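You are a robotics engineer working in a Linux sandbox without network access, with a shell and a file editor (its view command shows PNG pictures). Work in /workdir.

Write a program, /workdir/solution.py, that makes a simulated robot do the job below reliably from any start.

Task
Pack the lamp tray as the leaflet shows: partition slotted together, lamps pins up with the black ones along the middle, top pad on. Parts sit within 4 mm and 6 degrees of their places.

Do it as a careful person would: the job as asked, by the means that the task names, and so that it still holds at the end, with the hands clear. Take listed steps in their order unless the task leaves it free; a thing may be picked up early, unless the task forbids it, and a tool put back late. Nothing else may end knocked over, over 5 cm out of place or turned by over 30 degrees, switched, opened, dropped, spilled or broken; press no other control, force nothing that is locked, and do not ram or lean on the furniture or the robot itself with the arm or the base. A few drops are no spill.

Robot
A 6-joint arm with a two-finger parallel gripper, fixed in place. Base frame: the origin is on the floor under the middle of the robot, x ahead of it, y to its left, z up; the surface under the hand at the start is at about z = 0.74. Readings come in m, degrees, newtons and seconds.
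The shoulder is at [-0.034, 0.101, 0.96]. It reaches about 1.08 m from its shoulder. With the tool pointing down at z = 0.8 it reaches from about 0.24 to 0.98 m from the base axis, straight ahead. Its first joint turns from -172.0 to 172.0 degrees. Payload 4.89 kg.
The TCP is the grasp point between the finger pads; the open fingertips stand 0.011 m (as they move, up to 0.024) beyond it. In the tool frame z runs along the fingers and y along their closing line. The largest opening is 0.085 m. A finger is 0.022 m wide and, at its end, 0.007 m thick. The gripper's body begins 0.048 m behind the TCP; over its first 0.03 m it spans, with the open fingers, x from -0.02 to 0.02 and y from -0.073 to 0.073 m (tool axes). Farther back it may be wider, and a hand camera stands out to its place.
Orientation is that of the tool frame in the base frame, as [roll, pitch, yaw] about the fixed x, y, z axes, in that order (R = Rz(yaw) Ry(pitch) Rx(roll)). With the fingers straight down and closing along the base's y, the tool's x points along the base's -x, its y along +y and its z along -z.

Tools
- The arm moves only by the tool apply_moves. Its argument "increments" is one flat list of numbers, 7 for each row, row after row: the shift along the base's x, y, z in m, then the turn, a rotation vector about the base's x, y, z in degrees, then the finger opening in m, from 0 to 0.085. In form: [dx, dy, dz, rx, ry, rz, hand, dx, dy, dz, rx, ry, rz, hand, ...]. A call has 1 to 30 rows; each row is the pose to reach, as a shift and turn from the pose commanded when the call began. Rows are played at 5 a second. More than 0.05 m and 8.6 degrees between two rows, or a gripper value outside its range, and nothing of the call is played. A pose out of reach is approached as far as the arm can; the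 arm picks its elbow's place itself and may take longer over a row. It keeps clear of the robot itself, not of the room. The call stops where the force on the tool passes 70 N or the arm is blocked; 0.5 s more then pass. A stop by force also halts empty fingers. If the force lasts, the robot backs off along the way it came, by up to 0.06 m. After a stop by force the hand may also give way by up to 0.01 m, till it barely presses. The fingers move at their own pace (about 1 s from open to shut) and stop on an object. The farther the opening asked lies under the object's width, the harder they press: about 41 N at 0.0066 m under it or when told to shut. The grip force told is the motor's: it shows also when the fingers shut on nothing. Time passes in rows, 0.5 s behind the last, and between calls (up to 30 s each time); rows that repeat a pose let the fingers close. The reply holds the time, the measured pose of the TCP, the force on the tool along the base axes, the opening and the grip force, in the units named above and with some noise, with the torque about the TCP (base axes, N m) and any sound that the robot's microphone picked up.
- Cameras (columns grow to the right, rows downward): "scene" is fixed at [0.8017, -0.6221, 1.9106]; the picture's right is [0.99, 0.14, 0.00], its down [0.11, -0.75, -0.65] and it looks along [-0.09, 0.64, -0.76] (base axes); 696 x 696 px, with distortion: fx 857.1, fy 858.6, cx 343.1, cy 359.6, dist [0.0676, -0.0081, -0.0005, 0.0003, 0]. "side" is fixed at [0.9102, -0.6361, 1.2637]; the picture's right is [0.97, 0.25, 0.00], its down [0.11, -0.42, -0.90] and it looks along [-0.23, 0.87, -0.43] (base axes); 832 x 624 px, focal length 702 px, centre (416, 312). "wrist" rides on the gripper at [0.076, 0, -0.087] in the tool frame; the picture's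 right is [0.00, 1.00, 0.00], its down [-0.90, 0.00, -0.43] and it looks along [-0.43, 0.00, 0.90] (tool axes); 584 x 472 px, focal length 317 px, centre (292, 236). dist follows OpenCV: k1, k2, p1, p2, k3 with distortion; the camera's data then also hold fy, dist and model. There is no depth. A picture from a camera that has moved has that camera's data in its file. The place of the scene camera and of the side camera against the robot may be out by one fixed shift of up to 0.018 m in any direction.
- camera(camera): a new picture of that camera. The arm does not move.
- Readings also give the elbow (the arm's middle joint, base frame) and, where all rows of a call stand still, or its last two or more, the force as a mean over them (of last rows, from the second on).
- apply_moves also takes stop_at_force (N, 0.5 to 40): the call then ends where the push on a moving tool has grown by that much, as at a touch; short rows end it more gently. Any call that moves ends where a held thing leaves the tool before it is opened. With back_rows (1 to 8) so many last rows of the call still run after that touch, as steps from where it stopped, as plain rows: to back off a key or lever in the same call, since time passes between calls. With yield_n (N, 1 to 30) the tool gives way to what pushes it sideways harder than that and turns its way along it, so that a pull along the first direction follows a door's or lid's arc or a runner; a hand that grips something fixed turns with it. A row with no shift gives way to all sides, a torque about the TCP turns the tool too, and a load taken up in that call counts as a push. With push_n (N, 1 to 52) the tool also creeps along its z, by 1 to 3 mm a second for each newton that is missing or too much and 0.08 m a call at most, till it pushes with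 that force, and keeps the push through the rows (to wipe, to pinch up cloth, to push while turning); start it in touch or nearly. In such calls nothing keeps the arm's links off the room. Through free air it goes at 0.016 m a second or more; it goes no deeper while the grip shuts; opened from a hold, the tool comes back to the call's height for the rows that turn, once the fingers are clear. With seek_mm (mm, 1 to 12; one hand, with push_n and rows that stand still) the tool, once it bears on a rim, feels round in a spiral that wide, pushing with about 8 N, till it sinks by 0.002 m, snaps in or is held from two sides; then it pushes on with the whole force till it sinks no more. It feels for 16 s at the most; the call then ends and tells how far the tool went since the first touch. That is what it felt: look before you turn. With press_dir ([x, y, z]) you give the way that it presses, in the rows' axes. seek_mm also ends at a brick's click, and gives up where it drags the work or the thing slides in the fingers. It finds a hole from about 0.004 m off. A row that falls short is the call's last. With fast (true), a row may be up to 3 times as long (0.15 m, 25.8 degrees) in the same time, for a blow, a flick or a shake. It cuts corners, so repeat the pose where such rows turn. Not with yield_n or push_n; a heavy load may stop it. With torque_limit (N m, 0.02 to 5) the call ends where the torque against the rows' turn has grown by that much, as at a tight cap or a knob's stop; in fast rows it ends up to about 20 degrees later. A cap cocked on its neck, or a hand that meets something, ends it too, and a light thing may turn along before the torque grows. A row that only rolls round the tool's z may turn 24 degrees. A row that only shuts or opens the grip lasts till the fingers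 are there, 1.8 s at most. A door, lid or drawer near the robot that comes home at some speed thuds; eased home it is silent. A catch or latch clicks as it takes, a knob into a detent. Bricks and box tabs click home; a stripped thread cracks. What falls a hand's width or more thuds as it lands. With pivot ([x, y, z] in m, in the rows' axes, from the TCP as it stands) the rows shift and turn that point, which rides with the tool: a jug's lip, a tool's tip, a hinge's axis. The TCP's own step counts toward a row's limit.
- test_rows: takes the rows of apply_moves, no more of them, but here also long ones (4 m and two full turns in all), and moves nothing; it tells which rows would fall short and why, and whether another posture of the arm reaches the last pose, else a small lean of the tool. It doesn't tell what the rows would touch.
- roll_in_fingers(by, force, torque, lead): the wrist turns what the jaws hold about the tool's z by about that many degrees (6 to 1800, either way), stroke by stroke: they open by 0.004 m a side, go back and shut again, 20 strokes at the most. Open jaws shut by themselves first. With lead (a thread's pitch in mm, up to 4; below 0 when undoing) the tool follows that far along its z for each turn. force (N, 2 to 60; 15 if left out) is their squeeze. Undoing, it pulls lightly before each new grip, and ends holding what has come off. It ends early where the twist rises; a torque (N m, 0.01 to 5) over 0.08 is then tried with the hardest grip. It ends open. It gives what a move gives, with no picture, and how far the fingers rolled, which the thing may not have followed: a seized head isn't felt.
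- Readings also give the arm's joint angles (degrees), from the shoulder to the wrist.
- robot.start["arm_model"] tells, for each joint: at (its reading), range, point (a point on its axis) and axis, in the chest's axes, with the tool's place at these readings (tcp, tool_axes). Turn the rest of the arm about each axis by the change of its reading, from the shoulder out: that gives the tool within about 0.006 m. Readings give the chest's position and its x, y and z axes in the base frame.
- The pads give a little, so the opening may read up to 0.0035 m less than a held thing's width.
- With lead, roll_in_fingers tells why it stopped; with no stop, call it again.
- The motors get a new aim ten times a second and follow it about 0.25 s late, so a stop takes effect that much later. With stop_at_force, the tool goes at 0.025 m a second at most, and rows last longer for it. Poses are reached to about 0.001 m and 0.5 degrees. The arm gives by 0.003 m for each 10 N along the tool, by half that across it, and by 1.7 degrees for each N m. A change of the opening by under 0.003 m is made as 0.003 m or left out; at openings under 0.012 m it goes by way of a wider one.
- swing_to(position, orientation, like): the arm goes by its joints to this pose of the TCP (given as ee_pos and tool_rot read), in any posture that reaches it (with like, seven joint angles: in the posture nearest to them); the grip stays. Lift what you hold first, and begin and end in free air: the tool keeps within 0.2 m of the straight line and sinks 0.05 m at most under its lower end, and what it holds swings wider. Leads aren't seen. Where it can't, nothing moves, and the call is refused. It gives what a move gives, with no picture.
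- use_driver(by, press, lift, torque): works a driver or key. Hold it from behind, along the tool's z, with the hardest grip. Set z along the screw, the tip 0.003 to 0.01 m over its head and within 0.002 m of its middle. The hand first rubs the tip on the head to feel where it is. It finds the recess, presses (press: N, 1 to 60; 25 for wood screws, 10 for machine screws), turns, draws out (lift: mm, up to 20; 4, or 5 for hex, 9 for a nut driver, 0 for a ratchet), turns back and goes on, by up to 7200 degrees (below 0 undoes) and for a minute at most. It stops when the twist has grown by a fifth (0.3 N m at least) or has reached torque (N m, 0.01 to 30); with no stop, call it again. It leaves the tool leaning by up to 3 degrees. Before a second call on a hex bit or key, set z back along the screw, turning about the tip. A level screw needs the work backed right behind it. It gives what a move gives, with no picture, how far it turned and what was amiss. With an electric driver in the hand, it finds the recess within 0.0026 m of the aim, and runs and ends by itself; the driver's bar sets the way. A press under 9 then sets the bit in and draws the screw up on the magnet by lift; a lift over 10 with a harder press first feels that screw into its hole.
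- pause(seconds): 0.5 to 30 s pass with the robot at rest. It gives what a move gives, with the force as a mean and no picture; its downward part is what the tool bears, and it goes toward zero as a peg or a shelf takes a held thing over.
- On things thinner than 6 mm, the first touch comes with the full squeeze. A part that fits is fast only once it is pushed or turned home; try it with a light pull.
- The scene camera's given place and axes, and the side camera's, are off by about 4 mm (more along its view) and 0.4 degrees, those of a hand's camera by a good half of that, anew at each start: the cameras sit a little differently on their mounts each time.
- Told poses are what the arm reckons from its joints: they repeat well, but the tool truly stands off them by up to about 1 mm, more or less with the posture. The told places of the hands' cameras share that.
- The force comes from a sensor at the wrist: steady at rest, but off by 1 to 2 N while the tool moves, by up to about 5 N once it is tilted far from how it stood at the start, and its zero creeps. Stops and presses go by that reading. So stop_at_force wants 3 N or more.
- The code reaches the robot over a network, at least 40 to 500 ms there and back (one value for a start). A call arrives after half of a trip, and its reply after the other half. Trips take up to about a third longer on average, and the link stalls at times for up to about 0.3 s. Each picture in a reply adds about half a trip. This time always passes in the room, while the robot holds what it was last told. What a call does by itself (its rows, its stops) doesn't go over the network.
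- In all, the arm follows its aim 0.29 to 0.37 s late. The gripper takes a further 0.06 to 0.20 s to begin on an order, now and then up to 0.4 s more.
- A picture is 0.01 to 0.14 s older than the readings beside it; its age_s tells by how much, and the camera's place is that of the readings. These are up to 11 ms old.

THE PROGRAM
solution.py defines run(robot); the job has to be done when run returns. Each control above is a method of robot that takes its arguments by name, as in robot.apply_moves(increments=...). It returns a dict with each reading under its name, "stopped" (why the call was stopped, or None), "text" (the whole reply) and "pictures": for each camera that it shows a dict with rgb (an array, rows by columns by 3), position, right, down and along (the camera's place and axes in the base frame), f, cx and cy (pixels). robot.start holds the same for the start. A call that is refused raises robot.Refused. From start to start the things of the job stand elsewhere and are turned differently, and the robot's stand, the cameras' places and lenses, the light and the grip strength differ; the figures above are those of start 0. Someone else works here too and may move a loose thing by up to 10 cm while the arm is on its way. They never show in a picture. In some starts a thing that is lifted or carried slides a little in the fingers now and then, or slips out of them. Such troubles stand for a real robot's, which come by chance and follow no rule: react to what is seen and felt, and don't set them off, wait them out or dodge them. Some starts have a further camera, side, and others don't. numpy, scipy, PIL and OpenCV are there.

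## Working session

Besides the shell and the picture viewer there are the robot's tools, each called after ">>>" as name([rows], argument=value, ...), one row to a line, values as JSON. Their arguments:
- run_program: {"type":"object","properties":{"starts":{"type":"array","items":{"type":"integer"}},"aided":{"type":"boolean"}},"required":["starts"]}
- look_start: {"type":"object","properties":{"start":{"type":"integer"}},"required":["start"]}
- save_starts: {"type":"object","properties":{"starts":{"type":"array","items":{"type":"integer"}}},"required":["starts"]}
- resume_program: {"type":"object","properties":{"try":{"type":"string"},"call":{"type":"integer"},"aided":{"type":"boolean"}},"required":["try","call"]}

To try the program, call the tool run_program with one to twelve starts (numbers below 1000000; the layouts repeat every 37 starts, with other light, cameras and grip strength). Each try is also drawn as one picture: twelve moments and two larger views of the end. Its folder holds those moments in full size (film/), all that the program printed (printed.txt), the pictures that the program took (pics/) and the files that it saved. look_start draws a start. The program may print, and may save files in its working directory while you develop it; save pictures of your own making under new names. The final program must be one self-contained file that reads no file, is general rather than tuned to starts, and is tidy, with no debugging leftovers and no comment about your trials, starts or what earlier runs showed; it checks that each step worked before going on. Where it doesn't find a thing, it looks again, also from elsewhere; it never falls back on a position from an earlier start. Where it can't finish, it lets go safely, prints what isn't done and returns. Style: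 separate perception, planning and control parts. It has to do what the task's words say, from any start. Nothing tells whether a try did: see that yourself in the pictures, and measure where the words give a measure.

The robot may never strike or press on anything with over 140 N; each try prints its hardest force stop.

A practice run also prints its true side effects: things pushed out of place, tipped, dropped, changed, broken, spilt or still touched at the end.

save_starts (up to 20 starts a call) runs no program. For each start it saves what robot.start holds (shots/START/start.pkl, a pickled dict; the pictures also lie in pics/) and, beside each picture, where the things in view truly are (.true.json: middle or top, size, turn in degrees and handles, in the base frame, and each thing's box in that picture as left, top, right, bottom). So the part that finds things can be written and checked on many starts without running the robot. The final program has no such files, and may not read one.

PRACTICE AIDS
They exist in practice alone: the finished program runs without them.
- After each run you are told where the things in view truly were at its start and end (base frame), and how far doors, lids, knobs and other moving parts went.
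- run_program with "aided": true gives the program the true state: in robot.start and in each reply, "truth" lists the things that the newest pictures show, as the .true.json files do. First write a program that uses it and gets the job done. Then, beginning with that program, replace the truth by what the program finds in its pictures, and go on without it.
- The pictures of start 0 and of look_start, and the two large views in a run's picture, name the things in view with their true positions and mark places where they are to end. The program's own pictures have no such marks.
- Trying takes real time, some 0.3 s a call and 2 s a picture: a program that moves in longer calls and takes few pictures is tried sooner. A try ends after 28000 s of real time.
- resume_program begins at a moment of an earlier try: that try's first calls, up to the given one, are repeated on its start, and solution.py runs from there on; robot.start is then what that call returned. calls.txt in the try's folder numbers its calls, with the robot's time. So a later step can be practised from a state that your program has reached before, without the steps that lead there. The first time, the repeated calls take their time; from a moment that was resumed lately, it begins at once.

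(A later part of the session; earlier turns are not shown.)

```bash
cd /workdir && cat src/a_parts.py && cat src/e_job.py
```

```text
"""Pack the lamp tray: slot the partition together, fill the cells, lay the top pad on.

The file has five parts: the shapes of the things, perception, planning, control and the job.
Poses are 4 x 4 matrices in the base frame, lengths are metres and angles are degrees.
"""
import contextlib
import functools
import itertools
from dataclasses import dataclass

import cv2
import numpy as np
from scipy.ndimage import map_coordinates
from scipy.optimize import least_squares
from scipy.spatial.transform import Rotation

# ======================================================================================
# Poses and the shapes of the things
# ======================================================================================

X, Y, Z = np.eye(3)


def shift(x=0.0, y=0.0, z=0.0):
    pose = np.eye(4)
    pose[:3, 3] = x, y, z
    return pose


def turn(rotation_vector):
    pose = np.eye(4)
    pose[:3, :3] = Rotation.from_rotvec(rotation_vector, degrees=True).as_matrix()
    return pose


def upright(position, yaw=0.0):
    return shift(*position) @ turn(Z * yaw)


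def inverse(pose):
    return np.linalg.inv(pose)


def place(pose, points):
    return np.asarray(points, float) @ pose[:3, :3].T + pose[:3, 3]


def origin(pose):
    return pose[:3, 3].copy()


def bearing(vector):
    return float(np.degrees(np.arctan2(vector[1], vector[0])))


def yaw_of(pose):
    return bearing(pose[:3, 0])


def lean_of(pose):
    """Angle between a thing's own z and the vertical."""
    return float(np.degrees(np.arccos(np.clip(pose[2, 2], -1, 1))))


def rotation_between(start, end):
    return Rotation.from_matrix(end[:3, :3] @ start[:3, :3].T).as_rotvec(degrees=True)


def distance(a, b):
    return float(np.linalg.norm(a[:3, 3] - b[:3, 3]))


def same_pose(a, b, metres, degrees):
    return distance(a, b) < metres and np.linalg.norm(rotation_between(a, b)) < degrees


def wrap(angle, period=360.0):
    return (angle + period / 2) % period - period / 2


def unit(vectors):
    return vectors / (np.linalg.norm(vectors, axis=-1, keepdims=True) + 1e-12)


def box(xs, ys, zs):
    return np.sort(np.array([xs, ys, zs], float), axis=1).T


def corners(limits):
    return np.array(list(itertools.product(*limits.T)))


def segment(start, end, outward, spacing=0.004):
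    """Samples of a straight edge: rows of point, tangent and the way out of its bright face."""
    start, end = np.array(start, float), np.array(end, float)
    count = max(1, round(np.linalg.norm(end - start) / spacing))
    share = (np.arange(count)[:, None] + 0.5) / count
    directions = np.tile(np.r_[unit(end - start), outward], (count, 1))
    return np.hstack([start + share * (end - start), directions])


def ring(centre, radius, count):
    angles = np.arange(count) * 2 * np.pi / count
    return np.array(centre, float) + radius * np.c_[np.cos(angles), np.sin(angles), 0 * angles]


def fill(solid, spacing=0.025):
    """Points throughout a convex piece that is given by its corners."""
    lines = [np.linspace(a, b, 2 + int(np.linalg.norm(b - a) / spacing))
             for a, b in itertools.combinations(np.unique(solid, axis=0), 2)]
    return np.unique(np.round(np.vstack(lines), 6), axis=0)


def entry(limits, eye, points):
    """At which share of their way the sight lines from the eye to the points meet a box."""
    rays = points - eye
    rays = np.where(np.abs(rays) < 1e-12, 1e-12, rays)
    first, second = (limits[0] - eye) / rays, (limits[1] - eye) / rays
    enter, leave = np.minimum(first, second).max(-1), np.maximum(first, second).min(-1)
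    return np.where((enter < leave) & (leave > 0), enter, np.inf)


def rays_hit(limits, eye, points):
    return entry(limits, eye, points) < 0.995


PITCH = 0.057
CELL_COLUMNS = PITCH * np.array([-1.5, -0.5, 0.5, 1.5])
CELL_ROWS = PITCH * np.array([-1.0, 0.0, 1.0])


class Shape:
    """A rigid thing in its own frame: its edges for fitting, its boxes for hiding and clearance.

    Parts that may go astray also have a skin: rows of point, normal and area, in their colour.
    """

    channel, colour = "warm", None
    edges = np.zeros((0, 9))
    boxes = ()

    def solids(self):
        """Convex pieces, each given by points."""
        return [corners(limits) for limits in self.boxes]

    @property
    def contour(self):
        """The shape whose edges to fit when it is seen from the side."""
        return self

    def hull(self):
        """Points along the edges of its boxes."""
        return np.vstack([fill(corners(limits)) for limits in self.boxes])

    def outline(self, eye):
        return self.edges[~self.hides(eye, self.edges[:, :3], margin=-0.0002)]

    def hides(self, eye, points, margin=0.001):
        hidden = np.zeros(len(points), bool)
        for limits in self.boxes:
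            hidden |= rays_hit(limits + [[-margin], [margin]], eye, points)
        return hidden


class Tray(Shape):
    """Origin under the middle, x along the long sides."""

    name = "tray"
    OUTER, INNER = (0.1219, 0.0874), (0.113, 0.0846)
    HEIGHT, FLOOR = 0.048, 0.005

    def __init__(self):
        (length, width), (inner_length, inner_width), top = self.OUTER, self.INNER, self.HEIGHT
        edges, self.boxes = [], []
        for side in (1, -1):
            for y, outward in ((width, Y), (inner_width, -Y)):
                edges.append(segment((-0.11, side * y, top), (0.11, side * y, top), side * outward))
            end, liner = side * length, side * inner_length
            edges.append(segment((end, -0.085, top), (end, 0.085, top), side * X, 0.003))
            for low, high in ((-0.082, -0.035), (-0.022, 0.022), (0.035, 0.082)):
                edges.append(segment((liner, low, top), (liner, high, top), -side * X, 0.003))
            self.boxes.append(box((-length, length), (side * inner_width, side * width), (0, top)))
            self.boxes.append(box((liner, end), (-width, width), (0, top)))
        self.edges = np.vstack(edges)


class Strip(Shape):
    """Origin under the middle, x along the strip. Long ones are slotted from above."""

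    HEIGHT, THICKNESS, MOUTH, THROAT = 0.036, 0.003, 0.004, 0.002
    TUMBLE = (10, 25)

    def __init__(self, name, colour, length, top_slots=(), foot_slots=()):
        self.name, self.colour, self.length = name, colour, length
        self.slots = [(x, 0.019) for x in top_slots] + [(x, 0.004) for x in foot_slots]
        half, face, top = length / 2, self.THICKNESS / 2, self.HEIGHT
        self.boxes = [box((-half, half), (-face, face), (0, top))]
        stops = sorted([-half, half] + [x + s * self.MOUTH for x in top_slots for s in (1, -1)])
        self.marks = np.array(stops)
        edges = []
        for side in (1, -1):
            for low, high in zip(stops[::2], stops[1::2]):
                edges.append(segment((low + 0.002, side * face, top),
                                     (high - 0.002, side * face, top), side * Y))
            edges.append(segment((side * half, -0.0004, top), (side * half, 0.0004, top),
                                 side * X, 0.0002))
        self.edges = np.vstack(edges)

    def contour(self):
        half, top = self.length / 2, self.HEIGHT
        edges = [self.edges]
        for y in (self.THICKNESS / 2, -self.THICKNESS / 2):
            edges.append(segment((0.002 - half, y, 0), (half - 0.002, y, 0), -Z))
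            for side in (1, -1):
                edges.append(segment((side * half, y, 0.002), (side * half, y, top - 0.002), side * X, 0.002))
                for x, z in self.slots:
                    wall = x + side * self.THROAT
                    edges.append(segment((wall, y, z), (wall, y, z + 0.013), -side * X, 0.002))
        contour = Shape()
        contour.channel, contour.edges, contour.boxes = "colour", np.vstack(edges), self.boxes
        return contour

    def skin(self):
        """Both faces, each with a margin around it that counts against its colour."""
        half, top = self.length / 2, self.HEIGHT
        xs = np.linspace(0.003 - half, half - 0.003, 12)
        face = [(x, z, 0.03 * self.length / 36) for x in xs for z in (0.003, top / 2, top - 0.003)]
        margin = [(x, z, -0.012 * self.length / 6) for x in xs[::2] + 0.008 for z in (-0.006, top + 0.006)]
        margin += [(side * (half + 0.005), top / 2, -0.0004) for side in (1, -1)]
        return np.array([(x, side * self.THICKNESS / 2, z, 0, side, 0, area)
                         for side in (1, -1) for x, z, area in face + margin])


class FlatStrip(Shape):
    """A strip that lies on a face: origin under the middle, x along the strip."""

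    def __init__(self, strip):
        self.name = strip.name
        length, width = strip.length / 2, strip.HEIGHT / 2
        self.boxes = [box((-length, length), (-width, width), (0, strip.THICKNESS))]

    @staticmethod
    def frame(pose):
        """Its frame in that of the strip, for a strip that lies at this pose."""
        side = -np.copysign(90, pose[2, 1])
        return shift(z=Strip.HEIGHT / 2) @ turn(X * side) @ shift(z=-Strip.THICKNESS / 2)


class Pad(Shape):
    """Origin under the middle, x along the long sides; the tab stands across them."""

    name, colour = "top pad", "card"
    HALF, THICKNESS, HOLE = (0.1116, 0.0833), 0.003, 0.0145
    HEIGHT, TUMBLE = 0.003, (10, 10)
    TAB = box((-0.0025, 0.0025), (-0.03, 0.03), (0.003, 0.038))

    def __init__(self):
        (length, width), top = self.HALF, self.THICKNESS
        self.holes = np.array([(x, y, top) for x in CELL_COLUMNS for y in CELL_ROWS])
        self.boxes = [box((-length, length), (-width, width), (0, top)), self.TAB]
        edges = []
        for side in (1, -1):
            edges.append(segment((-0.108, side * width, top), (0.108, side * width, top), side * Y))
            edges.append(segment((side * length, -0.08, top), (side * length, 0.08, top), side * X))
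        spokes = ring((0, 0, 0), 1.0, 20)
        for hole in self.holes:
            edges.append(np.hstack([hole + self.HOLE * spokes, np.cross(Z, spokes), -spokes]))
        self.edges = np.vstack(edges)

    def skin(self):
        """The webs of the upper face; the holes and a margin count against its colour."""
        length, width = self.HALF
        webs = np.vstack([ring(hole, 0.023, 6) for hole in self.holes])
        margin = (1.1 * length, 1.12 * width, 1) * np.clip(ring((0, 0, self.THICKNESS), 1.42, 20), -1, 1)
        return np.array([(*point, *Z, area) for points, area in
                         ((webs, 0.0004), (self.holes, -0.0016), (margin, -0.0004)) for point in points])

    def hides(self, eye, points, margin=0.001):
        plate, tab = (rays_hit(b + [[-margin], [margin]], eye, points) for b in self.boxes)
        rays = points - eye
        crossing = eye + rays * ((self.THICKNESS - eye[2]) / (rays[:, 2] + 1e-12))[:, None]
        to_hole = np.linalg.norm(crossing[:, None] - self.holes, axis=2).min(1)
        return tab | (plate & (to_hole > self.HOLE - 3 * margin))


class Lamp(Shape):
    """Origin in the middle of the lens, z toward the pins, x through both pins."""

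    RADIUS, HEIGHT, NECK_RADIUS, NECK_FOOT = 0.025, 0.059, 0.0109, 0.033
    PIN_OFFSET, PIN_RADIUS = 0.005, 0.0025
    TUMBLE = (70, 0)
    BELL = ((0.025, 0.0015), (0.0249, 0.005), (0.024, 0.0095), (0.0228, 0.014), (0.0202, 0.019),
            (0.0179, 0.0235), (0.011, 0.033))
    NECK = ((0.0112, 0.033), (0.011, 0.0485), (0.0085, 0.052))

    def __init__(self, colour):
        self.name, self.colour, self.channel = colour + " lamp", colour, "colour"
        self.boxes = [box((-0.022, 0.022), (-0.022, 0.022), (0, 0.022)),
                      box((-0.011, 0.011), (-0.011, 0.011), (0.022, self.HEIGHT))]
        self.solids = [np.vstack([ring((0, 0, z), r, 72) for r, z in profile])
                       for profile in (self.BELL, self.NECK)]

    def skin(self):
        lens = [(0.006, 0.0)] * (self.colour == "white")
        profile = np.array([*lens, *self.BELL[::2], (0.011, 0.041), *self.NECK[1:], (0.0, 0.052)])
        bands = []
        for index, (low, high) in enumerate(zip(profile, profile[1:])):
            (radius, z), (widening, rise) = (low + high) / 2, high - low
            spokes = place(turn(Z * 13 * index), ring((0, 0, 0), 1.0, 12))
            area = np.full(12, np.hypot(widening, rise) * radius * np.pi / 6)
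            bands.append(np.c_[radius * spokes + z * Z, unit(rise * spokes - widening * Z), area])
        return np.vstack(bands)

    def outline(self, eye):
        """The silhouette: the hulls of bell and neck, each where the other does not cover it."""
        sight = unit(0.025 * Z - eye)
        across = unit(np.cross(sight, X if abs(sight[0]) < 0.7 else Y))
        axes = np.array([across, np.cross(sight, across)])

        def flatten(points):
            rays = points - eye
            return (1000 * (rays @ axes.T) / (rays @ sight)[:, None]).astype(np.float32)

        hulls = [solid[cv2.convexHull(flatten(solid), returnPoints=False)[:, 0]]
                 for solid in self.solids]
        samples = []
        for hull, other in zip(hulls, hulls[::-1]):
            loop = np.vstack([hull, hull[:1]])
            run = np.r_[0, np.cumsum(np.linalg.norm(np.diff(loop, axis=0), axis=1))]
            stations = np.arange(0, run[-1] - 0.0005, 0.002)
            here, ahead = (np.c_[[np.interp(stations + d, run, c) for c in loop.T]].T
                           for d in (0, 0.0005))
            cover = flatten(other)
            free = [cv2.pointPolygonTest(cover, tuple(map(float, p)), True) < -5
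                    for p in flatten(here)]
            outward = unit(here - hull.mean(0))
            samples.append(np.hstack([here, unit(ahead - here), outward])[free])
        return np.vstack(samples)


class Rack(Shape):
    """The strips' rack; the strips run along its x, side by side."""

    name = "rack"
    HALF, FLOOR, HEIGHT = (0.075, 0.082), 0.008, 0.021

    def __init__(self):
        (length, width), floor = self.HALF, self.FLOOR
        edges, self.boxes = [], [box((-length, length), (-width, width), (0, floor))]
        for side in (1, -1):
            self.boxes.append(box((side * 0.044, side * 0.066), (-width, width), (floor, self.HEIGHT)))
            edges.append(segment((-0.042, side * width, floor), (0.042, side * width, floor), side * Y, 0.002))
            edges.append(segment((side * length, -0.08, floor), (side * length, 0.08, floor), side * X))
        self.edges = np.vstack(edges)


class Leaflet(Shape):
    """Origin in the middle of the lower edge, z up the leaning sheet; it is given a wide berth."""

    name = "leaflet"
    WIDTH, RUN, RISE = 0.42, 0.148, 0.262
    LEAN = turn(-X * np.degrees(np.arctan2(RUN, RISE)))
    boxes = (box((-0.225, 0.225), (-0.012, 0.2), (-0.1, 0.315)),)
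    solids = (corners(box((-0.222, 0.222), (-0.008, 0.008), (-0.006, 0.31))),)
< truncated lines 371-770 >
...ings, key=lambda sighting: sighting[1])
        return part if strength > CLEAR and not isinstance(slot.shape, Strip) else None

    def doubtful_lamps(self):
        """The slots of packed lamps that a picture from above each pair does not confirm."""
        bench, doubtful = self.bench, []
        slots = [slot for slot in packing_order() if isinstance(slot.shape, Lamp)]
        for pair in zip(slots[::2], slots[1::2]):
            middle = np.mean([place(bench.tray.pose @ slot.pose, Lamp.HEIGHT * Z) for slot in pair], axis=0)
            view = self.view_of(middle, 0.165, 15.0, opening=0.06)
            seen = self.refresh_tray(view)
            doubtful += [slot for slot in pair if not (seen and self.confirms(slot, *self.sight(view, slot)))]
        return doubtful


class Job:
    """Packs one part after the other, and tries again where a step did not work."""

    ATTEMPTS = 12

    def __init__(self, robot):
        self.hand, self.bench = Hand(robot), Bench(BENCH_HEIGHT)
        self.arm = self.hand.arm
        self.scout = Scout(self.hand, self.bench)

    # ---- single movements ---------------------------------------------------------------

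    def approach(self, part, transfer):
        """Go above a part; False if the hand did not get there or the part is no longer there."""
        bench = self.bench
        there = self.hand.travel(self.arm.drawn_in(transfer.above(part, 0.06)), bench, transfer.opening)
        if there and part in bench.loose:
            there = self.scout.still_there(part)
        bench.forget(part)
        return there

    def pick(self, part, transfer):
        """Grip a part from above it and lift it; False if it is not held well."""
        hand, hold = self.hand, hold_of(part.shape)
        hand.settle(transfer.above(part, 0.03), 0.001)
        if hand.feel_to(transfer.above(part, -hold.sink), 0.005) < 0.003 + hold.sink:
            hand.set_fingers(hold.shut)
            say("gripped", hand.width)
            if hold.width - 0.002 < hand.width < hold.approach - 0.005:
                in_hand = inverse(transfer.grip) @ transfer.take @ inverse(hand.tool) @ part.pose
                hand.cargo = Thing(part.shape, shift(y=-in_hand[1, 3]) @ in_hand)
            else:
                hand.set_fingers(transfer.opening)
        hand.withdraw()
        return hand.cargo is not None and hand.holds_firmly()

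    def set_down(self, pose):
        """Put what is held down outside the tray, feeling for the surface; returns where.

        A strip that lands askew is let drop between the fingers, which then set it upright.
        """
        hand, cargo = self.hand, self.hand.cargo
        goal = max((way @ inverse(cargo.pose) for way in either_way(pose)), key=self.arm.reaches)
        if hand.travel(self.arm.drawn_in(raised(goal, LIFT)), self.bench):
            hand.settle(self.arm.drawn_in(raised(goal, 0.045)))
        else:
            goal = raised(hand.tool, goal[2, 3] - hand.tool[2, 3])
            pose = goal @ cargo.pose
        goal = self.arm.drawn_in(raised(goal, -0.001))
        short = hand.feel_to(goal)
        say("set down", short)
        hand.let_go()
        if isinstance(cargo.shape, Strip) and short > 0.005:
            hand.feel_to(goal)
            hand.set_fingers(0.0)
            say("STEADY", hand.width)
            hand.set_fingers(hold_of(cargo.shape).release)
        hand.withdraw()
        return pose

    def seated_tool(self, transfer):
        return self.bench.tray.pose @ transfer.seat @ inverse(self.hand.cargo.pose)

    def take_aim(self, transfer):
        """From above the slot, look at where the tray stands; False if it is not there."""
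        hand = self.hand
        back = shift(0.045 if isinstance(hand.cargo.shape, Strip) else 0.0)
        return any(hand.travel(raised(self.seated_tool(transfer), height) @ back, self.bench)
                   and self.scout.refresh_tray(hand.look()) for height in (LIFT, LIFT + 0.06))

    def take_aim_with_pad(self, transfer):
        """Look at how the pad is held, and at what it leaves in sight of the tray."""
        hand = self.hand
        if not hand.travel(raised(self.seated_tool(transfer), LIFT), self.bench):
            return False
        self.scout.refresh_held_pad(hand.look())
        hand.settle(raised(self.seated_tool(transfer), HOVER))
        hand.feel_to(raised(self.seated_tool(transfer), 0.012))
        view = hand.look()
        self.scout.refresh_held_pad(view)
        self.scout.refresh_tray(view)
        hand.slide(raised(self.seated_tool(transfer), HOVER))
        return True

    def lower(self, transfer, offset):
        """Lower the part into its slot; True if it went all the way."""
        hand, hold = self.hand, hold_of(self.hand.cargo.shape)
        seat = self.bench.tray.pose @ transfer.seat
        goal = shift(*seat[:3, :3] @ offset) @ self.seated_tool(transfer)
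        if not hand.travel(raised(goal, LIFT), self.bench):
            return False
        hand.settle(raised(goal, HOVER), hold.tolerance)
        short = hand.feel_to(goal)
        say("lowered", short, hand.reading["force"], hand.reading["torque"])
        if 0.007 < short < hold.snug:
            short = hand.feel_to(goal, force=15.0)
            say("pushed", short, hand.reading["force"], hand.reading["torque"])
        if short > 0.003:
            say("SHORT", round(short * 1000))
        if short < hold.slack:
            return True
        hand.slide(raised(goal, LIFT))
        return False

    def put(self, transfer, offsets):
        """Put what is held into its slot and let go; False if it is still held."""
        shape = self.hand.cargo.shape
        take_aim = self.take_aim_with_pad if shape is PAD else self.take_aim
        for _ in range(hold_of(shape).tries):
            if not take_aim(transfer):
                say("LOSTTRAY")
                break
            if self.lower(transfer, next(offsets)):
                self.hand.let_go()
                self.hand.withdraw()
                return True
        return False

    # ---- moving a part and following it up ------------------------------------------------

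    def move(self, part, slot, home, offsets):
        """Take a part to its slot, or else to its home on the bench.

        Returns where it was left, or None if someone had moved it.
        """
        hand, blocked = self.hand, False
        transfer = plan_transfer(self.arm, self.bench, part, either_way(slot.pose), hand.tool)
        if transfer is None:
            return self.right_strip(part, home)
        if not self.approach(part, transfer):
            say("GONE", slot.shape.name)
            return None
        try:
            try:
                if self.pick(part, transfer):
                    blocked = not self.put(transfer, offsets)
                    if not blocked:
                        return self.bench.tray.pose @ slot.pose
                elif hand.cargo is None:
                    say("NOPICK", slot.shape.name)
                    return part.pose
            finally:
                if hand.cargo is not None:
                    say("PUTBACK", slot.shape.name)
                    home = self.set_down(home)
        except Slipped as slip:
            say("SLIPPED", slot.shape.name + " %.0f %.0f" % (1e3 * distance(slip.pose, part.pose), 1e3 * distance(slip.pose, self.bench.tray.pose @ slot.pose)), slip.pose)
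            home = slip.pose
        if blocked:
            self.clear_way(slot, Thing(part.shape, home))
        return home

    def clear_way(self, slot, part):
        """Look for what has kept a part, which is back on the bench, from its slot."""
        self.bench.loose.append(part)
        self.scout.find_tray()
        if slot.shape is PAD:
            self.check_lamps()
        elif isinstance(slot.shape, Lamp):
            for lamp in LAMPS.values():
                self.recover(lamp, origin(self.bench.tray.pose @ slot.pose))
        self.bench.forget(part)

    def relay(self, part, transfer):
        """Move a stray part to where it is easier to grip; returns where it was left."""
        try:
            if self.approach(part, transfer):
                self.pick(part, transfer)
            if self.hand.cargo is None:
                say("NOPICK", part.shape.name)
                return part.pose
            return self.set_down(self.bench.tray.pose @ transfer.seat)
        except Slipped as slip:
            say("SLIPPED", part.shape.name, slip.pose)
            return slip.pose

    def drag_clear(self, part):
        """Drag a part that no grip gets at into the open; returns about where it was left."""
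        hand, plan = self.hand, part.shape is not PAD and plan_drag(self.arm, self.bench, part)
        if not plan:
            raise Unfinished("a %s cannot be gripped where it lies" % part.shape.name)
        tool, way = plan
        say("DRAG", part.shape.name, tool, way)
        self.bench.forget(part)
        if hand.travel(raised(tool, HOVER), self.bench, 0.0):
            hand.feel_to(raised(tool, -0.002))
            hand.drag(way)
            hand.withdraw()
        return shift(*way) @ part.pose

    def right_strip(self, part, home):
        """Take the next step to stand a fallen strip in the rack again."""
        plan = isinstance(part.shape, Strip) and plan_righting(self.arm, self.bench, part, home, self.hand.tool)
        if not plan:
            return self.drag_clear(part)
        say("SCOOP" if plan[0] is part else "PROP", part.shape.name, plan[0].pose, plan[1].take, plan[1].seat)
        return self.relay(*plan)

    def press_home(self, strip, slot):
        """Press a strip that has stuck in its slots down with the fingertips."""
        hand = self.hand
        for goal in plan_presses(self.arm, self.bench, strip, slot):
            if hand.travel(raised(goal, HOVER), self.bench, 0.0):
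                hand.feel_to(goal, force=20.0)
                say("PRESS", distance(hand.tool, goal))
                hand.rise(HOVER)

    def stand_up(self, lamp, views):
        """Stand a stray lamp on the bench, or first move a lamp that is in the fingers' way.

        Returns where the stray lamp was left.
        """
        bench, places = self.bench, self.scout.free_places(views, origin(lamp.pose))
        transfer = plan_rescue(self.arm, bench, lamp, places)
        if transfer is not None:
            say("RESCUE", lamp.shape.name + " %.0f %.0f" % (lean_of(lamp.pose), 1e3 * lamp.pose[2, 3]), lamp.pose, transfer.take, transfer.seat)
            return self.relay(lamp, transfer)
        plan = plan_making_room(self.arm, bench, lamp, places)
        if plan is None:
            return self.drag_clear(lamp)
        say("ROOM", plan[0], plan[1].take, plan[1].seat)
        self.relay(*plan)
        return lamp.pose

    def recover(self, shape, spot, radius=0.14):
        """A strip or the pad that has gone astray near a spot, or None; lamps are stood up instead."""
        for _ in range(self.ATTEMPTS // 3):
            stray, views = self.scout.find_stray(shape, spot, radius)
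            if stray is None or not isinstance(shape, Lamp):
                return stray
            spot = origin(self.stand_up(stray, views))
        return None

    def follow_up(self, slot, left_at):
        """The part for a slot as it lies now, given where it left the fingers, or None."""
        seat = self.bench.tray.pose @ slot.pose
        near = np.linalg.norm((origin(left_at) - origin(seat))[:2]) < 0.05
        part = near and self.scout.look_into(slot) or self.recover(slot.shape, origin(left_at))
        if isinstance(slot.shape, Strip):
            part = part or self.search(slot.shape)
            if not self.bench.in_place(part, slot) and slot.engages(inverse(self.bench.tray.pose) @ part.pose):
                self.press_home(part, slot)
                part = self.scout.look_into(slot) or self.recover(slot.shape, origin(seat))
        return part

    def search(self, shape):
        """Look all over the bench for a part in any attitude."""
        say("SEARCH", shape.name)
        tray = origin(self.bench.tray.pose)
        stations = sorted(self.arm.stations(self.bench.height), key=lambda spot: np.linalg.norm(spot - tray))
        for spot in [tray, *stations]:
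            part = self.recover(shape, spot, 0.16)
            if part is not None or isinstance(shape, Lamp) and self.bench.of_shape(shape):
                return part
        raise Unfinished("a %s was not found" % shape.name)

    # ---- the steps of the leaflet -----------------------------------------------------------

    def pack(self, slot, part=None):
        bench, offsets, home = self.bench, itertools.cycle(AIM_OFFSETS), None
        for _ in range(self.ATTEMPTS):
            if part is None:
                part = self.scout.find(slot.shape) or self.scout.find(slot.shape) or self.search(slot.shape)
                home = part.pose if part in bench.loose else home
            if part is not None:
                left_at = self.move(part, slot, part.pose if home is None else home, offsets)
                part = None if left_at is None else self.follow_up(slot, left_at)
            if bench.in_place(part, slot):
                bench.packed.append(slot)
                return
            say("AGAIN" if part is None else "REGRIP", slot.shape.name)
        raise Unfinished("a %s could not be put into its place" % slot.shape.name)

    def check_lamps(self):
        """Look at all the lamps again, and pack anew those that have been disturbed."""
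        for slot in self.scout.doubtful_lamps():
            say("DOUBT", slot.shape.name)
            self.bench.packed.remove(slot)
            part = self.follow_up(slot, self.bench.tray.pose @ slot.pose)
            if self.bench.in_place(part, slot):
                self.bench.packed.append(slot)
            else:
                self.pack(slot, part)

    def run(self):
        self.scout.survey()
        for slot in packing_order():
            if slot.shape is PAD:
                self.check_lamps()
            self.pack(slot)

    def leave(self):
        """Let go of what is still held and take the hand clear of the work."""
        hand = self.hand
        if hand.cargo is not None:
            with contextlib.suppress(Slipped):
                hand.feel_to(raised(hand.tool, self.bench.height - (hand.tool @ hand.cargo.pose)[2, 3]))
                hand.let_go()
            hand.withdraw()
        hand.travel(self.scout.home, self.bench)


def run(robot):
    job = Job(robot)
    try:
        job.run()
        print("The tray is packed.")
    except (Unfinished, robot.Refused) as reason:
        left = [slot.shape.name for slot in packing_order() if slot not in job.bench.packed]
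        print("Stopped: %s. Not packed: %s." % (reason, ", ".join(left)))
    try:
        job.leave()
    except robot.Refused as reason:
        print("The hand is not back at its start: %s." % reason)
```

```bash
cd /workdir && sed -n 368,415p src/a_parts.py && sed -n 1,360p src/e_job.py
```

```text
    LEAN = turn(-X * np.degrees(np.arctan2(RUN, RISE)))
    boxes = (box((-0.225, 0.225), (-0.012, 0.2), (-0.1, 0.315)),)
    solids = (corners(box((-0.222, 0.222), (-0.008, 0.008), (-0.006, 0.31))),)


@dataclass(eq=False)
class Thing:
    shape: Shape
    pose: np.ndarray


TRAY, PAD, RACK, LEAFLET = Tray(), Pad(), Rack(), Leaflet()
LONG_STRIP = Strip("long strip", "grey", 0.236, top_slots=(-PITCH, 0.0, PITCH))
SHORT_STRIP = Strip("short strip", "blue", 0.167, foot_slots=(-PITCH / 2, PITCH / 2))
LAMPS = {colour: Lamp(colour) for colour in ("white", "black")}
RACK_ORDER = tuple(zip([SHORT_STRIP] * 3 + [LONG_STRIP] * 2, 0.034 * np.arange(-2, 3)))

FULL_OPENING, FINGER_WIDTH = 0.085, 0.022


def finger_reach(opening):
    """How far the fingertips stand beyond the TCP; they swing on links as they close."""
    link, pivot = 0.057, 0.0052

    def rise(width):
        return np.sqrt(link ** 2 - (width / 2 - pivot) ** 2)

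    return 0.0105 + rise(opening) - rise(FULL_OPENING)


def gripper_solids(opening):
    """Convex pieces of the gripper, as corner points in the tool frame."""
    tip, gap = finger_reach(opening), opening / 2
    solids = [corners(box((-0.03, 0.03), (-0.04, 0.04), (-0.08, -0.066))),
              corners(box((-0.019, 0.019), (-0.04, 0.04), (-0.07, -0.048)))]
    for side in (1, -1):
        def slab(half_width, inner, outer, z):
            return corners(box((-half_width, half_width), (side * inner, side * outer), (z, z)))

        pad_root = slab(0.011, gap, gap + 0.008, tip - 0.038)
        solids.append(np.vstack([slab(0.011, gap, gap + 0.007, tip), pad_root]))
        solids.append(np.vstack([slab(0.007, gap, gap + 0.013, tip - 0.01),
                                 slab(0.007, gap, gap + 0.016, tip - 0.04)]))
        solids.append(np.vstack([slab(0.018, gap + 0.0005, gap + 0.017, tip - 0.04),
                                 slab(0.018, 0.006, 0.03, -0.075)]))
        solids.append(np.vstack([slab(0.014, gap + 0.003, gap + 0.031, tip - 0.037),
                                 slab(0.014, 0.025, 0.073, -0.07)]))
    return solids


# ======================================================================================
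# The job
# ======================================================================================

BENCH_HEIGHT = 0.74
WORK_CENTRE, WORK_RADIUS = (0.7, 0.15), 0.65
CALIBRATION_VIEWS = ((-100, 0, 0, 0), (-50, 25, 0, 0), (0, 0, -0.03, -0.11), (0, 0, -0.03, 0.11),
                     (50, 25, 0, 0), (100, 0, 0, 0))
STRAY_VIEWS = ((0.31, (-100, 0, 100)), (0.22, (140, 30, -70)), (0.24, (-140, -30, 70)))
STRAY_SUPPORT = {Strip: 0.8, Lamp: 0.55, Pad: 0.7}


class Unfinished(Exception):
    """The job cannot be taken further."""


class Scout:
    """Takes the cameras to the things and keeps the record of the bench up to date."""

    def __init__(self, hand, bench):
        self.hand, self.arm, self.bench = hand, hand.arm, bench
        self.home, self.scene_offset = hand.tool, np.eye(4)
        self.veers = itertools.cycle((0, 25, -25))

    def view_of(self, target, span, slant=15.0, heading=None, tilt=0.0, opening=None):
        hand = self.hand
        if heading is None:
            heading = bearing(self.arm.outward(target))
        if opening is None:
            opening = hand.opening
        pose = self.arm.viewpoint(target, heading, span, slant, opening, self.bench, tilt)
        hand.travel(pose, self.bench, opening)
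        return hand.look()

    def overview(self):
        """The scene camera's picture, with the arm out of its way, and the area to scan in it."""
        if distance(self.hand.tool, self.home) > 0.01:
            self.hand.travel(self.home, self.bench)
        view = self.hand.overlook("scene")
        view.pose = self.scene_offset @ view.pose
        return view, self.bench.height, WORK_CENTRE, WORK_RADIUS

    def sweep(self, hints):
        """Pictures from high up: of the hinted poses that are within reach, then of the whole bench."""
        height, veer = self.bench.height, next(self.veers)
        for spot in [*map(origin, hints), *self.arm.stations(height)]:
            radius = np.linalg.norm((spot - self.arm.base)[:2])
            spot = np.r_[spot[:2], height] - max(0.0, radius - 1.0) * self.arm.outward(spot)
            heading = bearing(self.arm.outward(spot)) + veer
            yield self.view_of(spot, 0.34, 10.0, heading, 25 * (radius > 0.9), 0.06), height, spot, 0.4

    # ---- the tray -----------------------------------------------------------------------

    def survey(self):
        """Find the leaflet and the tray, and calibrate the cameras on the tray."""
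        bench = self.bench
        scene = self.overview()
        self.note_leaflet(scene)
        hints = poses(scan_tray(*scene))
        for _ in range(3):
            if self.search_tray(hints) and self.calibrate():
                break
        else:
            raise Unfinished("the tray was not found")
        scene = self.overview()
        seen = fit_shape([scene[0]], TRAY, bench.tray.pose, (0, 1), (14, 9, 5, 3))
        say("scene offset", origin(bench.tray.pose) - origin(seen.pose), seen.support)
        if seen.good(0.4, 0.001):
            self.scene_offset = shift(*(origin(bench.tray.pose) - origin(seen.pose)))
            scene[0].pose = self.scene_offset @ scene[0].pose
            self.note_leaflet(scene)

    def note_leaflet(self, scene):
        for pose in poses(scan_leaflets(*scene))[:1]:
            self.bench.leaflet = Thing(LEAFLET, pose @ LEAFLET.LEAN)

    def search_tray(self, hints):
        bench = self.bench
        for area in self.sweep(hints):
            fit = locate_tray(*area, bench.packed, [bench.tray.pose] if bench.tray else [])
            say("tray search", fit)
            if fit.good(0.7 if bench.packed else 0.55, 0.003):
                bench.move_tray(upright((*fit.pose[:2, 3], bench.height), yaw_of(fit.pose)))
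                return True
        return False

    def calibrate(self):
        bench = self.bench
        target = origin(bench.tray.pose) + TRAY.HEIGHT * Z
        ahead = bearing(self.arm.outward(target))
        views = [self.view_of(target + place(turn(Z * (ahead + veer)), (forward, aside, 0)),
                              0.22, 12.0, ahead + veer, tilt, 0.06)
                 for veer, tilt, forward, aside in CALIBRATION_VIEWS]
        mount, tray, support = calibrate(views, bench.tray.pose, NOMINAL_MOUNT)
        say("calibrated", (inverse(NOMINAL_MOUNT) @ mount), tray, support)
        if support < 0.5:
            return False
        if tray[:3, 1] @ self.arm.outward(origin(tray)) < 0:
            tray = tray @ turn(Z * 180)
        self.hand.mount, bench.tray.pose, bench.height = mount, tray, tray[2, 3]
        return True

    def refresh_tray(self, view):
        """Refit the tray in a picture; False if it is not seen where it was."""
        bench, cargo = self.bench, self.hand.cargo
        held = [Thing(cargo.shape, view.tool @ cargo.pose)] if cargo else []
        fit = refit_tray(view, bench.tray.pose, bench.contents() + held)
        say("tray", inverse(bench.tray.pose) @ fit.pose, fit.support, fit.spread)
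        found = fit.support > (0.6 if same_pose(fit.pose, bench.tray.pose, 0.003, 2.0) else 0.85)
        if found:
            bench.tray.pose = fit.pose
        return found

    def find_tray(self):
        """Look for the tray where it was, then everywhere."""
        bench, last = self.bench, self.bench.tray.pose
        hints = [last]
        for _ in range(3):
            if self.search_tray(hints):
                if self.refresh_tray(self.view_of(origin(bench.tray.pose), 0.27, 8.0)):
                    return
            bench.tray.pose = last
            hints = poses(scan_tray(*self.overview()))
        raise Unfinished("the tray was not found again")

    # ---- loose parts --------------------------------------------------------------------

    def find(self, shape):
        """A loose part of this shape, closely measured, or None."""
        finder = {Strip: self.find_strip, Lamp: self.find_lamp, Pad: self.find_pad}
        return finder[type(shape)](shape)

    def note_rack(self, view, pose):
        """Record the rack if the strips that should still be in it are seen at a pose."""
        bench = self.bench
        strips, supports = check_rack(view, pose, bench.racked)
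        say("rack", pose, supports)
        if min(supports) < 0.5:
            return False
        bench.rack = Thing(RACK, pose)
        bench.loose = [thing for thing in bench.loose if not isinstance(thing.shape, Strip)] + strips
        return True

    def search_rack(self):
        bench = self.bench
        scene = self.overview()
        hints = spot_racks(*scene, [bench.tray.pose] + poses(scan_pad(*scene))[:1], bench.racked)
        for area in self.sweep(hints[:2]):
            likely = [pose for pose in spot_racks(*area, [bench.tray.pose], bench.racked)[:6]
                      if np.mean(check_rack(area[0], pose, bench.racked)[1]) > 0.45]
            for middle in map(origin, likely[:1]):
                view = self.view_of(middle, 0.3, 10.0, opening=0.08)
                if any(self.note_rack(view, pose) for pose in
                       spot_racks(view, bench.height, middle, 0.1, [], bench.racked)[:3]):
                    return True
        return False

    def find_strip(self, strip):
        bench = self.bench
        if bench.rack is None and not self.search_rack():
            return None
        rack = bench.rack.pose
        guess = rack @ shift(0, bench.racked[-1][1], RACK.FLOOR)
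        ahead = bearing(self.arm.outward(origin(guess)))
        heading = ahead + wrap(yaw_of(guess) - ahead, 180)
        near_end = origin(guess) - turn(Z * heading)[:3, 0] * strip.length / 2 + strip.HEIGHT * Z
        for span, veer in ((0.17, 0), (0.2, 15), (0.2, -15)):
            view = self.view_of(near_end, span, 0.0, heading + veer, opening=0.04)
            hits = scan_strips(view, bench.racked, bench.height + RACK.FLOOR, origin(rack), 0.015,
                               yaw_of(rack) + np.arange(-4, 5))
            if any(self.note_rack(view, pose @ shift(z=-RACK.FLOOR)) for pose in poses(hits)[:1]):
                part = bench.of_shape(strip)[-1]
                fit = fit_strip(view, strip, part.pose, bench.things(but=part))
                say("strip", fit)
                if fit.good(0.6):
                    part.pose = fit.pose
                    return part
        bench.rack = None
        return None

    def note_lamps(self, view, height, centre, radius):
        bench = self.bench
        for lamp in LAMPS.values():
            for pose in spot_lamps(view, lamp, height, centre, radius, [bench.tray]):
                if not bench.taken(origin(pose)):
                    bench.forget_lamps(pose, 0.04)
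                    bench.loose.append(Thing(lamp, pose))

    def forget_lying_lamps(self, views):
        """Seen lens on, a lying lamp passes for a standing one; from several sides it does not."""
        bench = self.bench
        for lamp in [thing for thing in bench.loose if isinstance(thing.shape, Lamp)]:
            fit = fit_shape(views, lamp.shape, lamp.pose, (0, 1), (4, 3, 2), bench.things(but=lamp))
            if 0 < fit.support < 0.47:
                bench.forget(lamp)

    def search_lamps(self, lamp):
        view, *area = self.overview()
        hints = [pose for pose, score in scan_lamps(view, lamp.colour, *area)
                 if score > 0.6 and not self.bench.taken(origin(pose))]
        for area in self.sweep(hints[:4]):
            self.note_lamps(*area)
            if self.bench.of_shape(lamp):
                return True
        return False

    def find_lamp(self, lamp):
        bench = self.bench
        if not bench.of_shape(lamp) and not self.search_lamps(lamp):
            return None
        guess = min(bench.of_shape(lamp), key=lambda thing: distance(thing.pose, bench.tray.pose)).pose
        ahead = bearing(self.arm.outward(origin(guess)))
        best, clearest = None, FAINT
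        for slant, veer in ((17.0, 0), (25.0, 0), (20.0, 60), (20.0, -60)):
            view = self.view_of(origin(guess) + lamp.HEIGHT * Z, 0.15, slant, ahead + veer,
                                opening=hold_of(lamp).approach)
            bench.forget_lamps(guess, 0.03)
            self.note_lamps(view, bench.height, origin(guess), 0.2)
            near = [thing for thing in bench.of_shape(lamp) if distance(thing.pose, guess) < 0.03]
            if not near and slant > 17.0:
                return None
            for part in near:
                pins, strength = find_pins(view, lamp, part.pose)
                say("lamp", part.pose, pins, strength)
                if strength > clearest:
                    best, clearest = upright(origin(part.pose), yaw_of(pins)), strength
            if clearest > CLEAR:
                break
        if best is None:
            return None
        bench.forget_lamps(best, 0.04)
        bench.loose.append(Thing(lamp, best))
        return bench.loose[-1]

    def note_pad(self, view, *area):
        for pose in poses(scan_pad(view, *area)):
            fit = fit_shape([view], PAD, pose)
            say("pad", fit)
            if fit.good(0.6):
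                self.bench.loose.append(Thing(PAD, fit.pose))
                return True
        return False

    def find_pad(self, pad):
        bench = self.bench
        if not bench.of_shape(pad):
            if not any(self.note_pad(*area) for area in self.sweep(poses(scan_pad(*self.overview())))):
                return None
        guess = bench.of_shape(pad)[0]
        view = self.view_of(origin(guess.pose), 0.25, 15.0, opening=0.05)
        bench.loose.remove(guess)
        return bench.of_shape(pad)[0] if self.note_pad(view, bench.height, origin(guess.pose), 0.15) else None

    def refresh_held_pad(self, view):
        cargo = self.hand.cargo
        fits = [fit_shape([view], PAD, view.tool @ cargo.pose, ANY_WAY, reaches, frame=view.tool)
                for reaches in ((3, 2, 2), (16, 12, 8, 5, 3, 2))]
        fit = max(fits, key=lambda fit: fit.support)
        say("in hand", inverse(view.tool @ cargo.pose) @ fit.pose, fit.support, fit.spread)
        if fit.good(0.7):
            cargo.pose = inverse(view.tool) @ fit.pose

    def still_there(self, part):
        """A last look from above a part, which also refines its place."""
        free = (0, 1) if isinstance(part.shape, Lamp) else ON_BENCH
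        fit = fit_shape([self.hand.look()], part.shape, part.pose, free, (5, 3, 2),
                        self.bench.things(but=part), (0.002, 1.0))
        say("above", inverse(part.pose) @ fit.pose, fit.support, fit.spread)
        return fit.support > 0.4 and distance(fit.pose, part.pose) < 0.003

    def find_stray(self, shape, spot, radius):
        """A part that is near a spot in any attitude, or None, and the pictures that were taken.

        Lamps that stand on the bench are not strays: they are noted as loose parts.
        """
        bench, views = self.bench, []
        ahead = bearing(self.arm.outward(spot))
        for span, veers in STRAY_VIEWS:
            floor = np.r_[spot[:2], bench.height]
            for veer in veers:
                views.append(self.view_of(floor + 0.03 * Z, span, 22.0, ahead + veer, 8.0, 0.08))
                if np.linalg.norm(floor - origin(bench.tray.pose)) < 0.2:
                    self.refresh_tray(views[-1])
                self.note_lamps(views[-1], bench.height, floor, 0.25)
            self.forget_lying_lamps(views)
            seeds = [bench.tray.pose @ slot.pose for slot in bench.vacant(shape)]
            seeds = [seed for seed in seeds if np.linalg.norm(origin(seed) - floor) < 1.5 * radius]
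            fit = locate_stray(views, shape, bench.things(), floor, radius, seeds)
            if fit is None or fit.support < 0.4 * STRAY_SUPPORT[type(shape)]:
                break
            if len(views) > len(veers) and fit.good(STRAY_SUPPORT[type(shape)], 0.001):
                return Thing(shape, fit.pose), views
            spot, radius = place(fit.pose, shape.HEIGHT / 2 * Z), 0.06
        return None, views

    def free_places(self, views, spot):
        """Places on the bench for a lamp to stand at, the nearest first."""
        bench = self.bench
        places = [pose for view in views for pose in spot_free_places(view, bench.height, spot, 0.3)
                  if clearance(np.array([origin(pose)]), 0.05, bench.things()) > 0
                  and 0.35 < np.linalg.norm((origin(pose) - self.arm.base)[:2]) < 0.8]
        return sorted(places, key=lambda pose: np.linalg.norm(origin(pose) - spot))[:40]

    # ---- packed parts -------------------------------------------------------------------

    def slot_views(self, slot):
        """Pictures of a slot from several sides."""
        def seat():
            return self.bench.tray.pose @ slot.pose

        ahead = bearing(self.arm.outward(origin(seat())))
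        if isinstance(slot.shape, Strip):
            for veer in (0, 30, -30):
                across = ahead + wrap(yaw_of(seat()) + 90 - ahead, 180)
                yield self.view_of(origin(seat()) + Strip.HEIGHT * Z, 0.19, 33.0, across + veer, opening=0.08)
        elif isinstance(slot.shape, Lamp):
            heading = bearing(-self.hand.tool[:3, 0])
            for veer in (heading - ahead, 0, 60, -60):
                yield self.view_of(origin(seat()) + Lamp.HEIGHT * Z, 0.165, 20.0, ahead + veer)
        else:
            for veer in (0, 45, -45):
                yield self.view_of(origin(seat()), 0.22, 15.0, ahead + veer, opening=0.06)

    def sight(self, view, slot):
        """The part in a slot as one picture shows it, and how clearly it does."""
        shape, seat = slot.shape, self.bench.tray.pose @ slot.pose
        if isinstance(shape, Strip):
            pose, strength = find_top_edge(view, shape, seat)
        elif isinstance(shape, Lamp):
            pose, strength = find_pins(view, shape, seat, 0.004)
        else:
            fit = fit_packed_pad(view, seat, self.bench.things())
            pose, strength = fit.pose, fit.support * fit.good(0.7)
        say("packed", shape.name, inverse(seat) @ pose, strength)
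        return Thing(shape, pose), strength

    def confirms(self, slot, part, strength):
        """Pins are faint against a white lamp, but they do not show in their very place by chance."""
        return strength > (FAINT if isinstance(slot.shape, Lamp) else CLEAR) and self.bench.in_place(part, slot)

    def look_into(self, slot):
        """The part that is in a slot, or None; one that seems out of place is looked at again."""
        sightings = [(None, 0.0)]
        for view in self.slot_views(slot):
            if not self.refresh_tray(view) and slot.shape is not PAD:
                say("UNSEEN")
                self.find_tray()
                continue
            part, strength = self.sight(view, slot)
            if self.confirms(slot, part, strength):
                return part
            sightings.append((part, strength))
        part, strength = max(sightings, key=lambda sighting: sighting[1])
        return part if strength > CLEAR and not isinstance(slot.shape, Strip) else None

    def doubtful_lamps(self):
        """The slots of packed lamps that a picture from above each pair does not confirm."""
        bench, doubtful = self.bench, []
```

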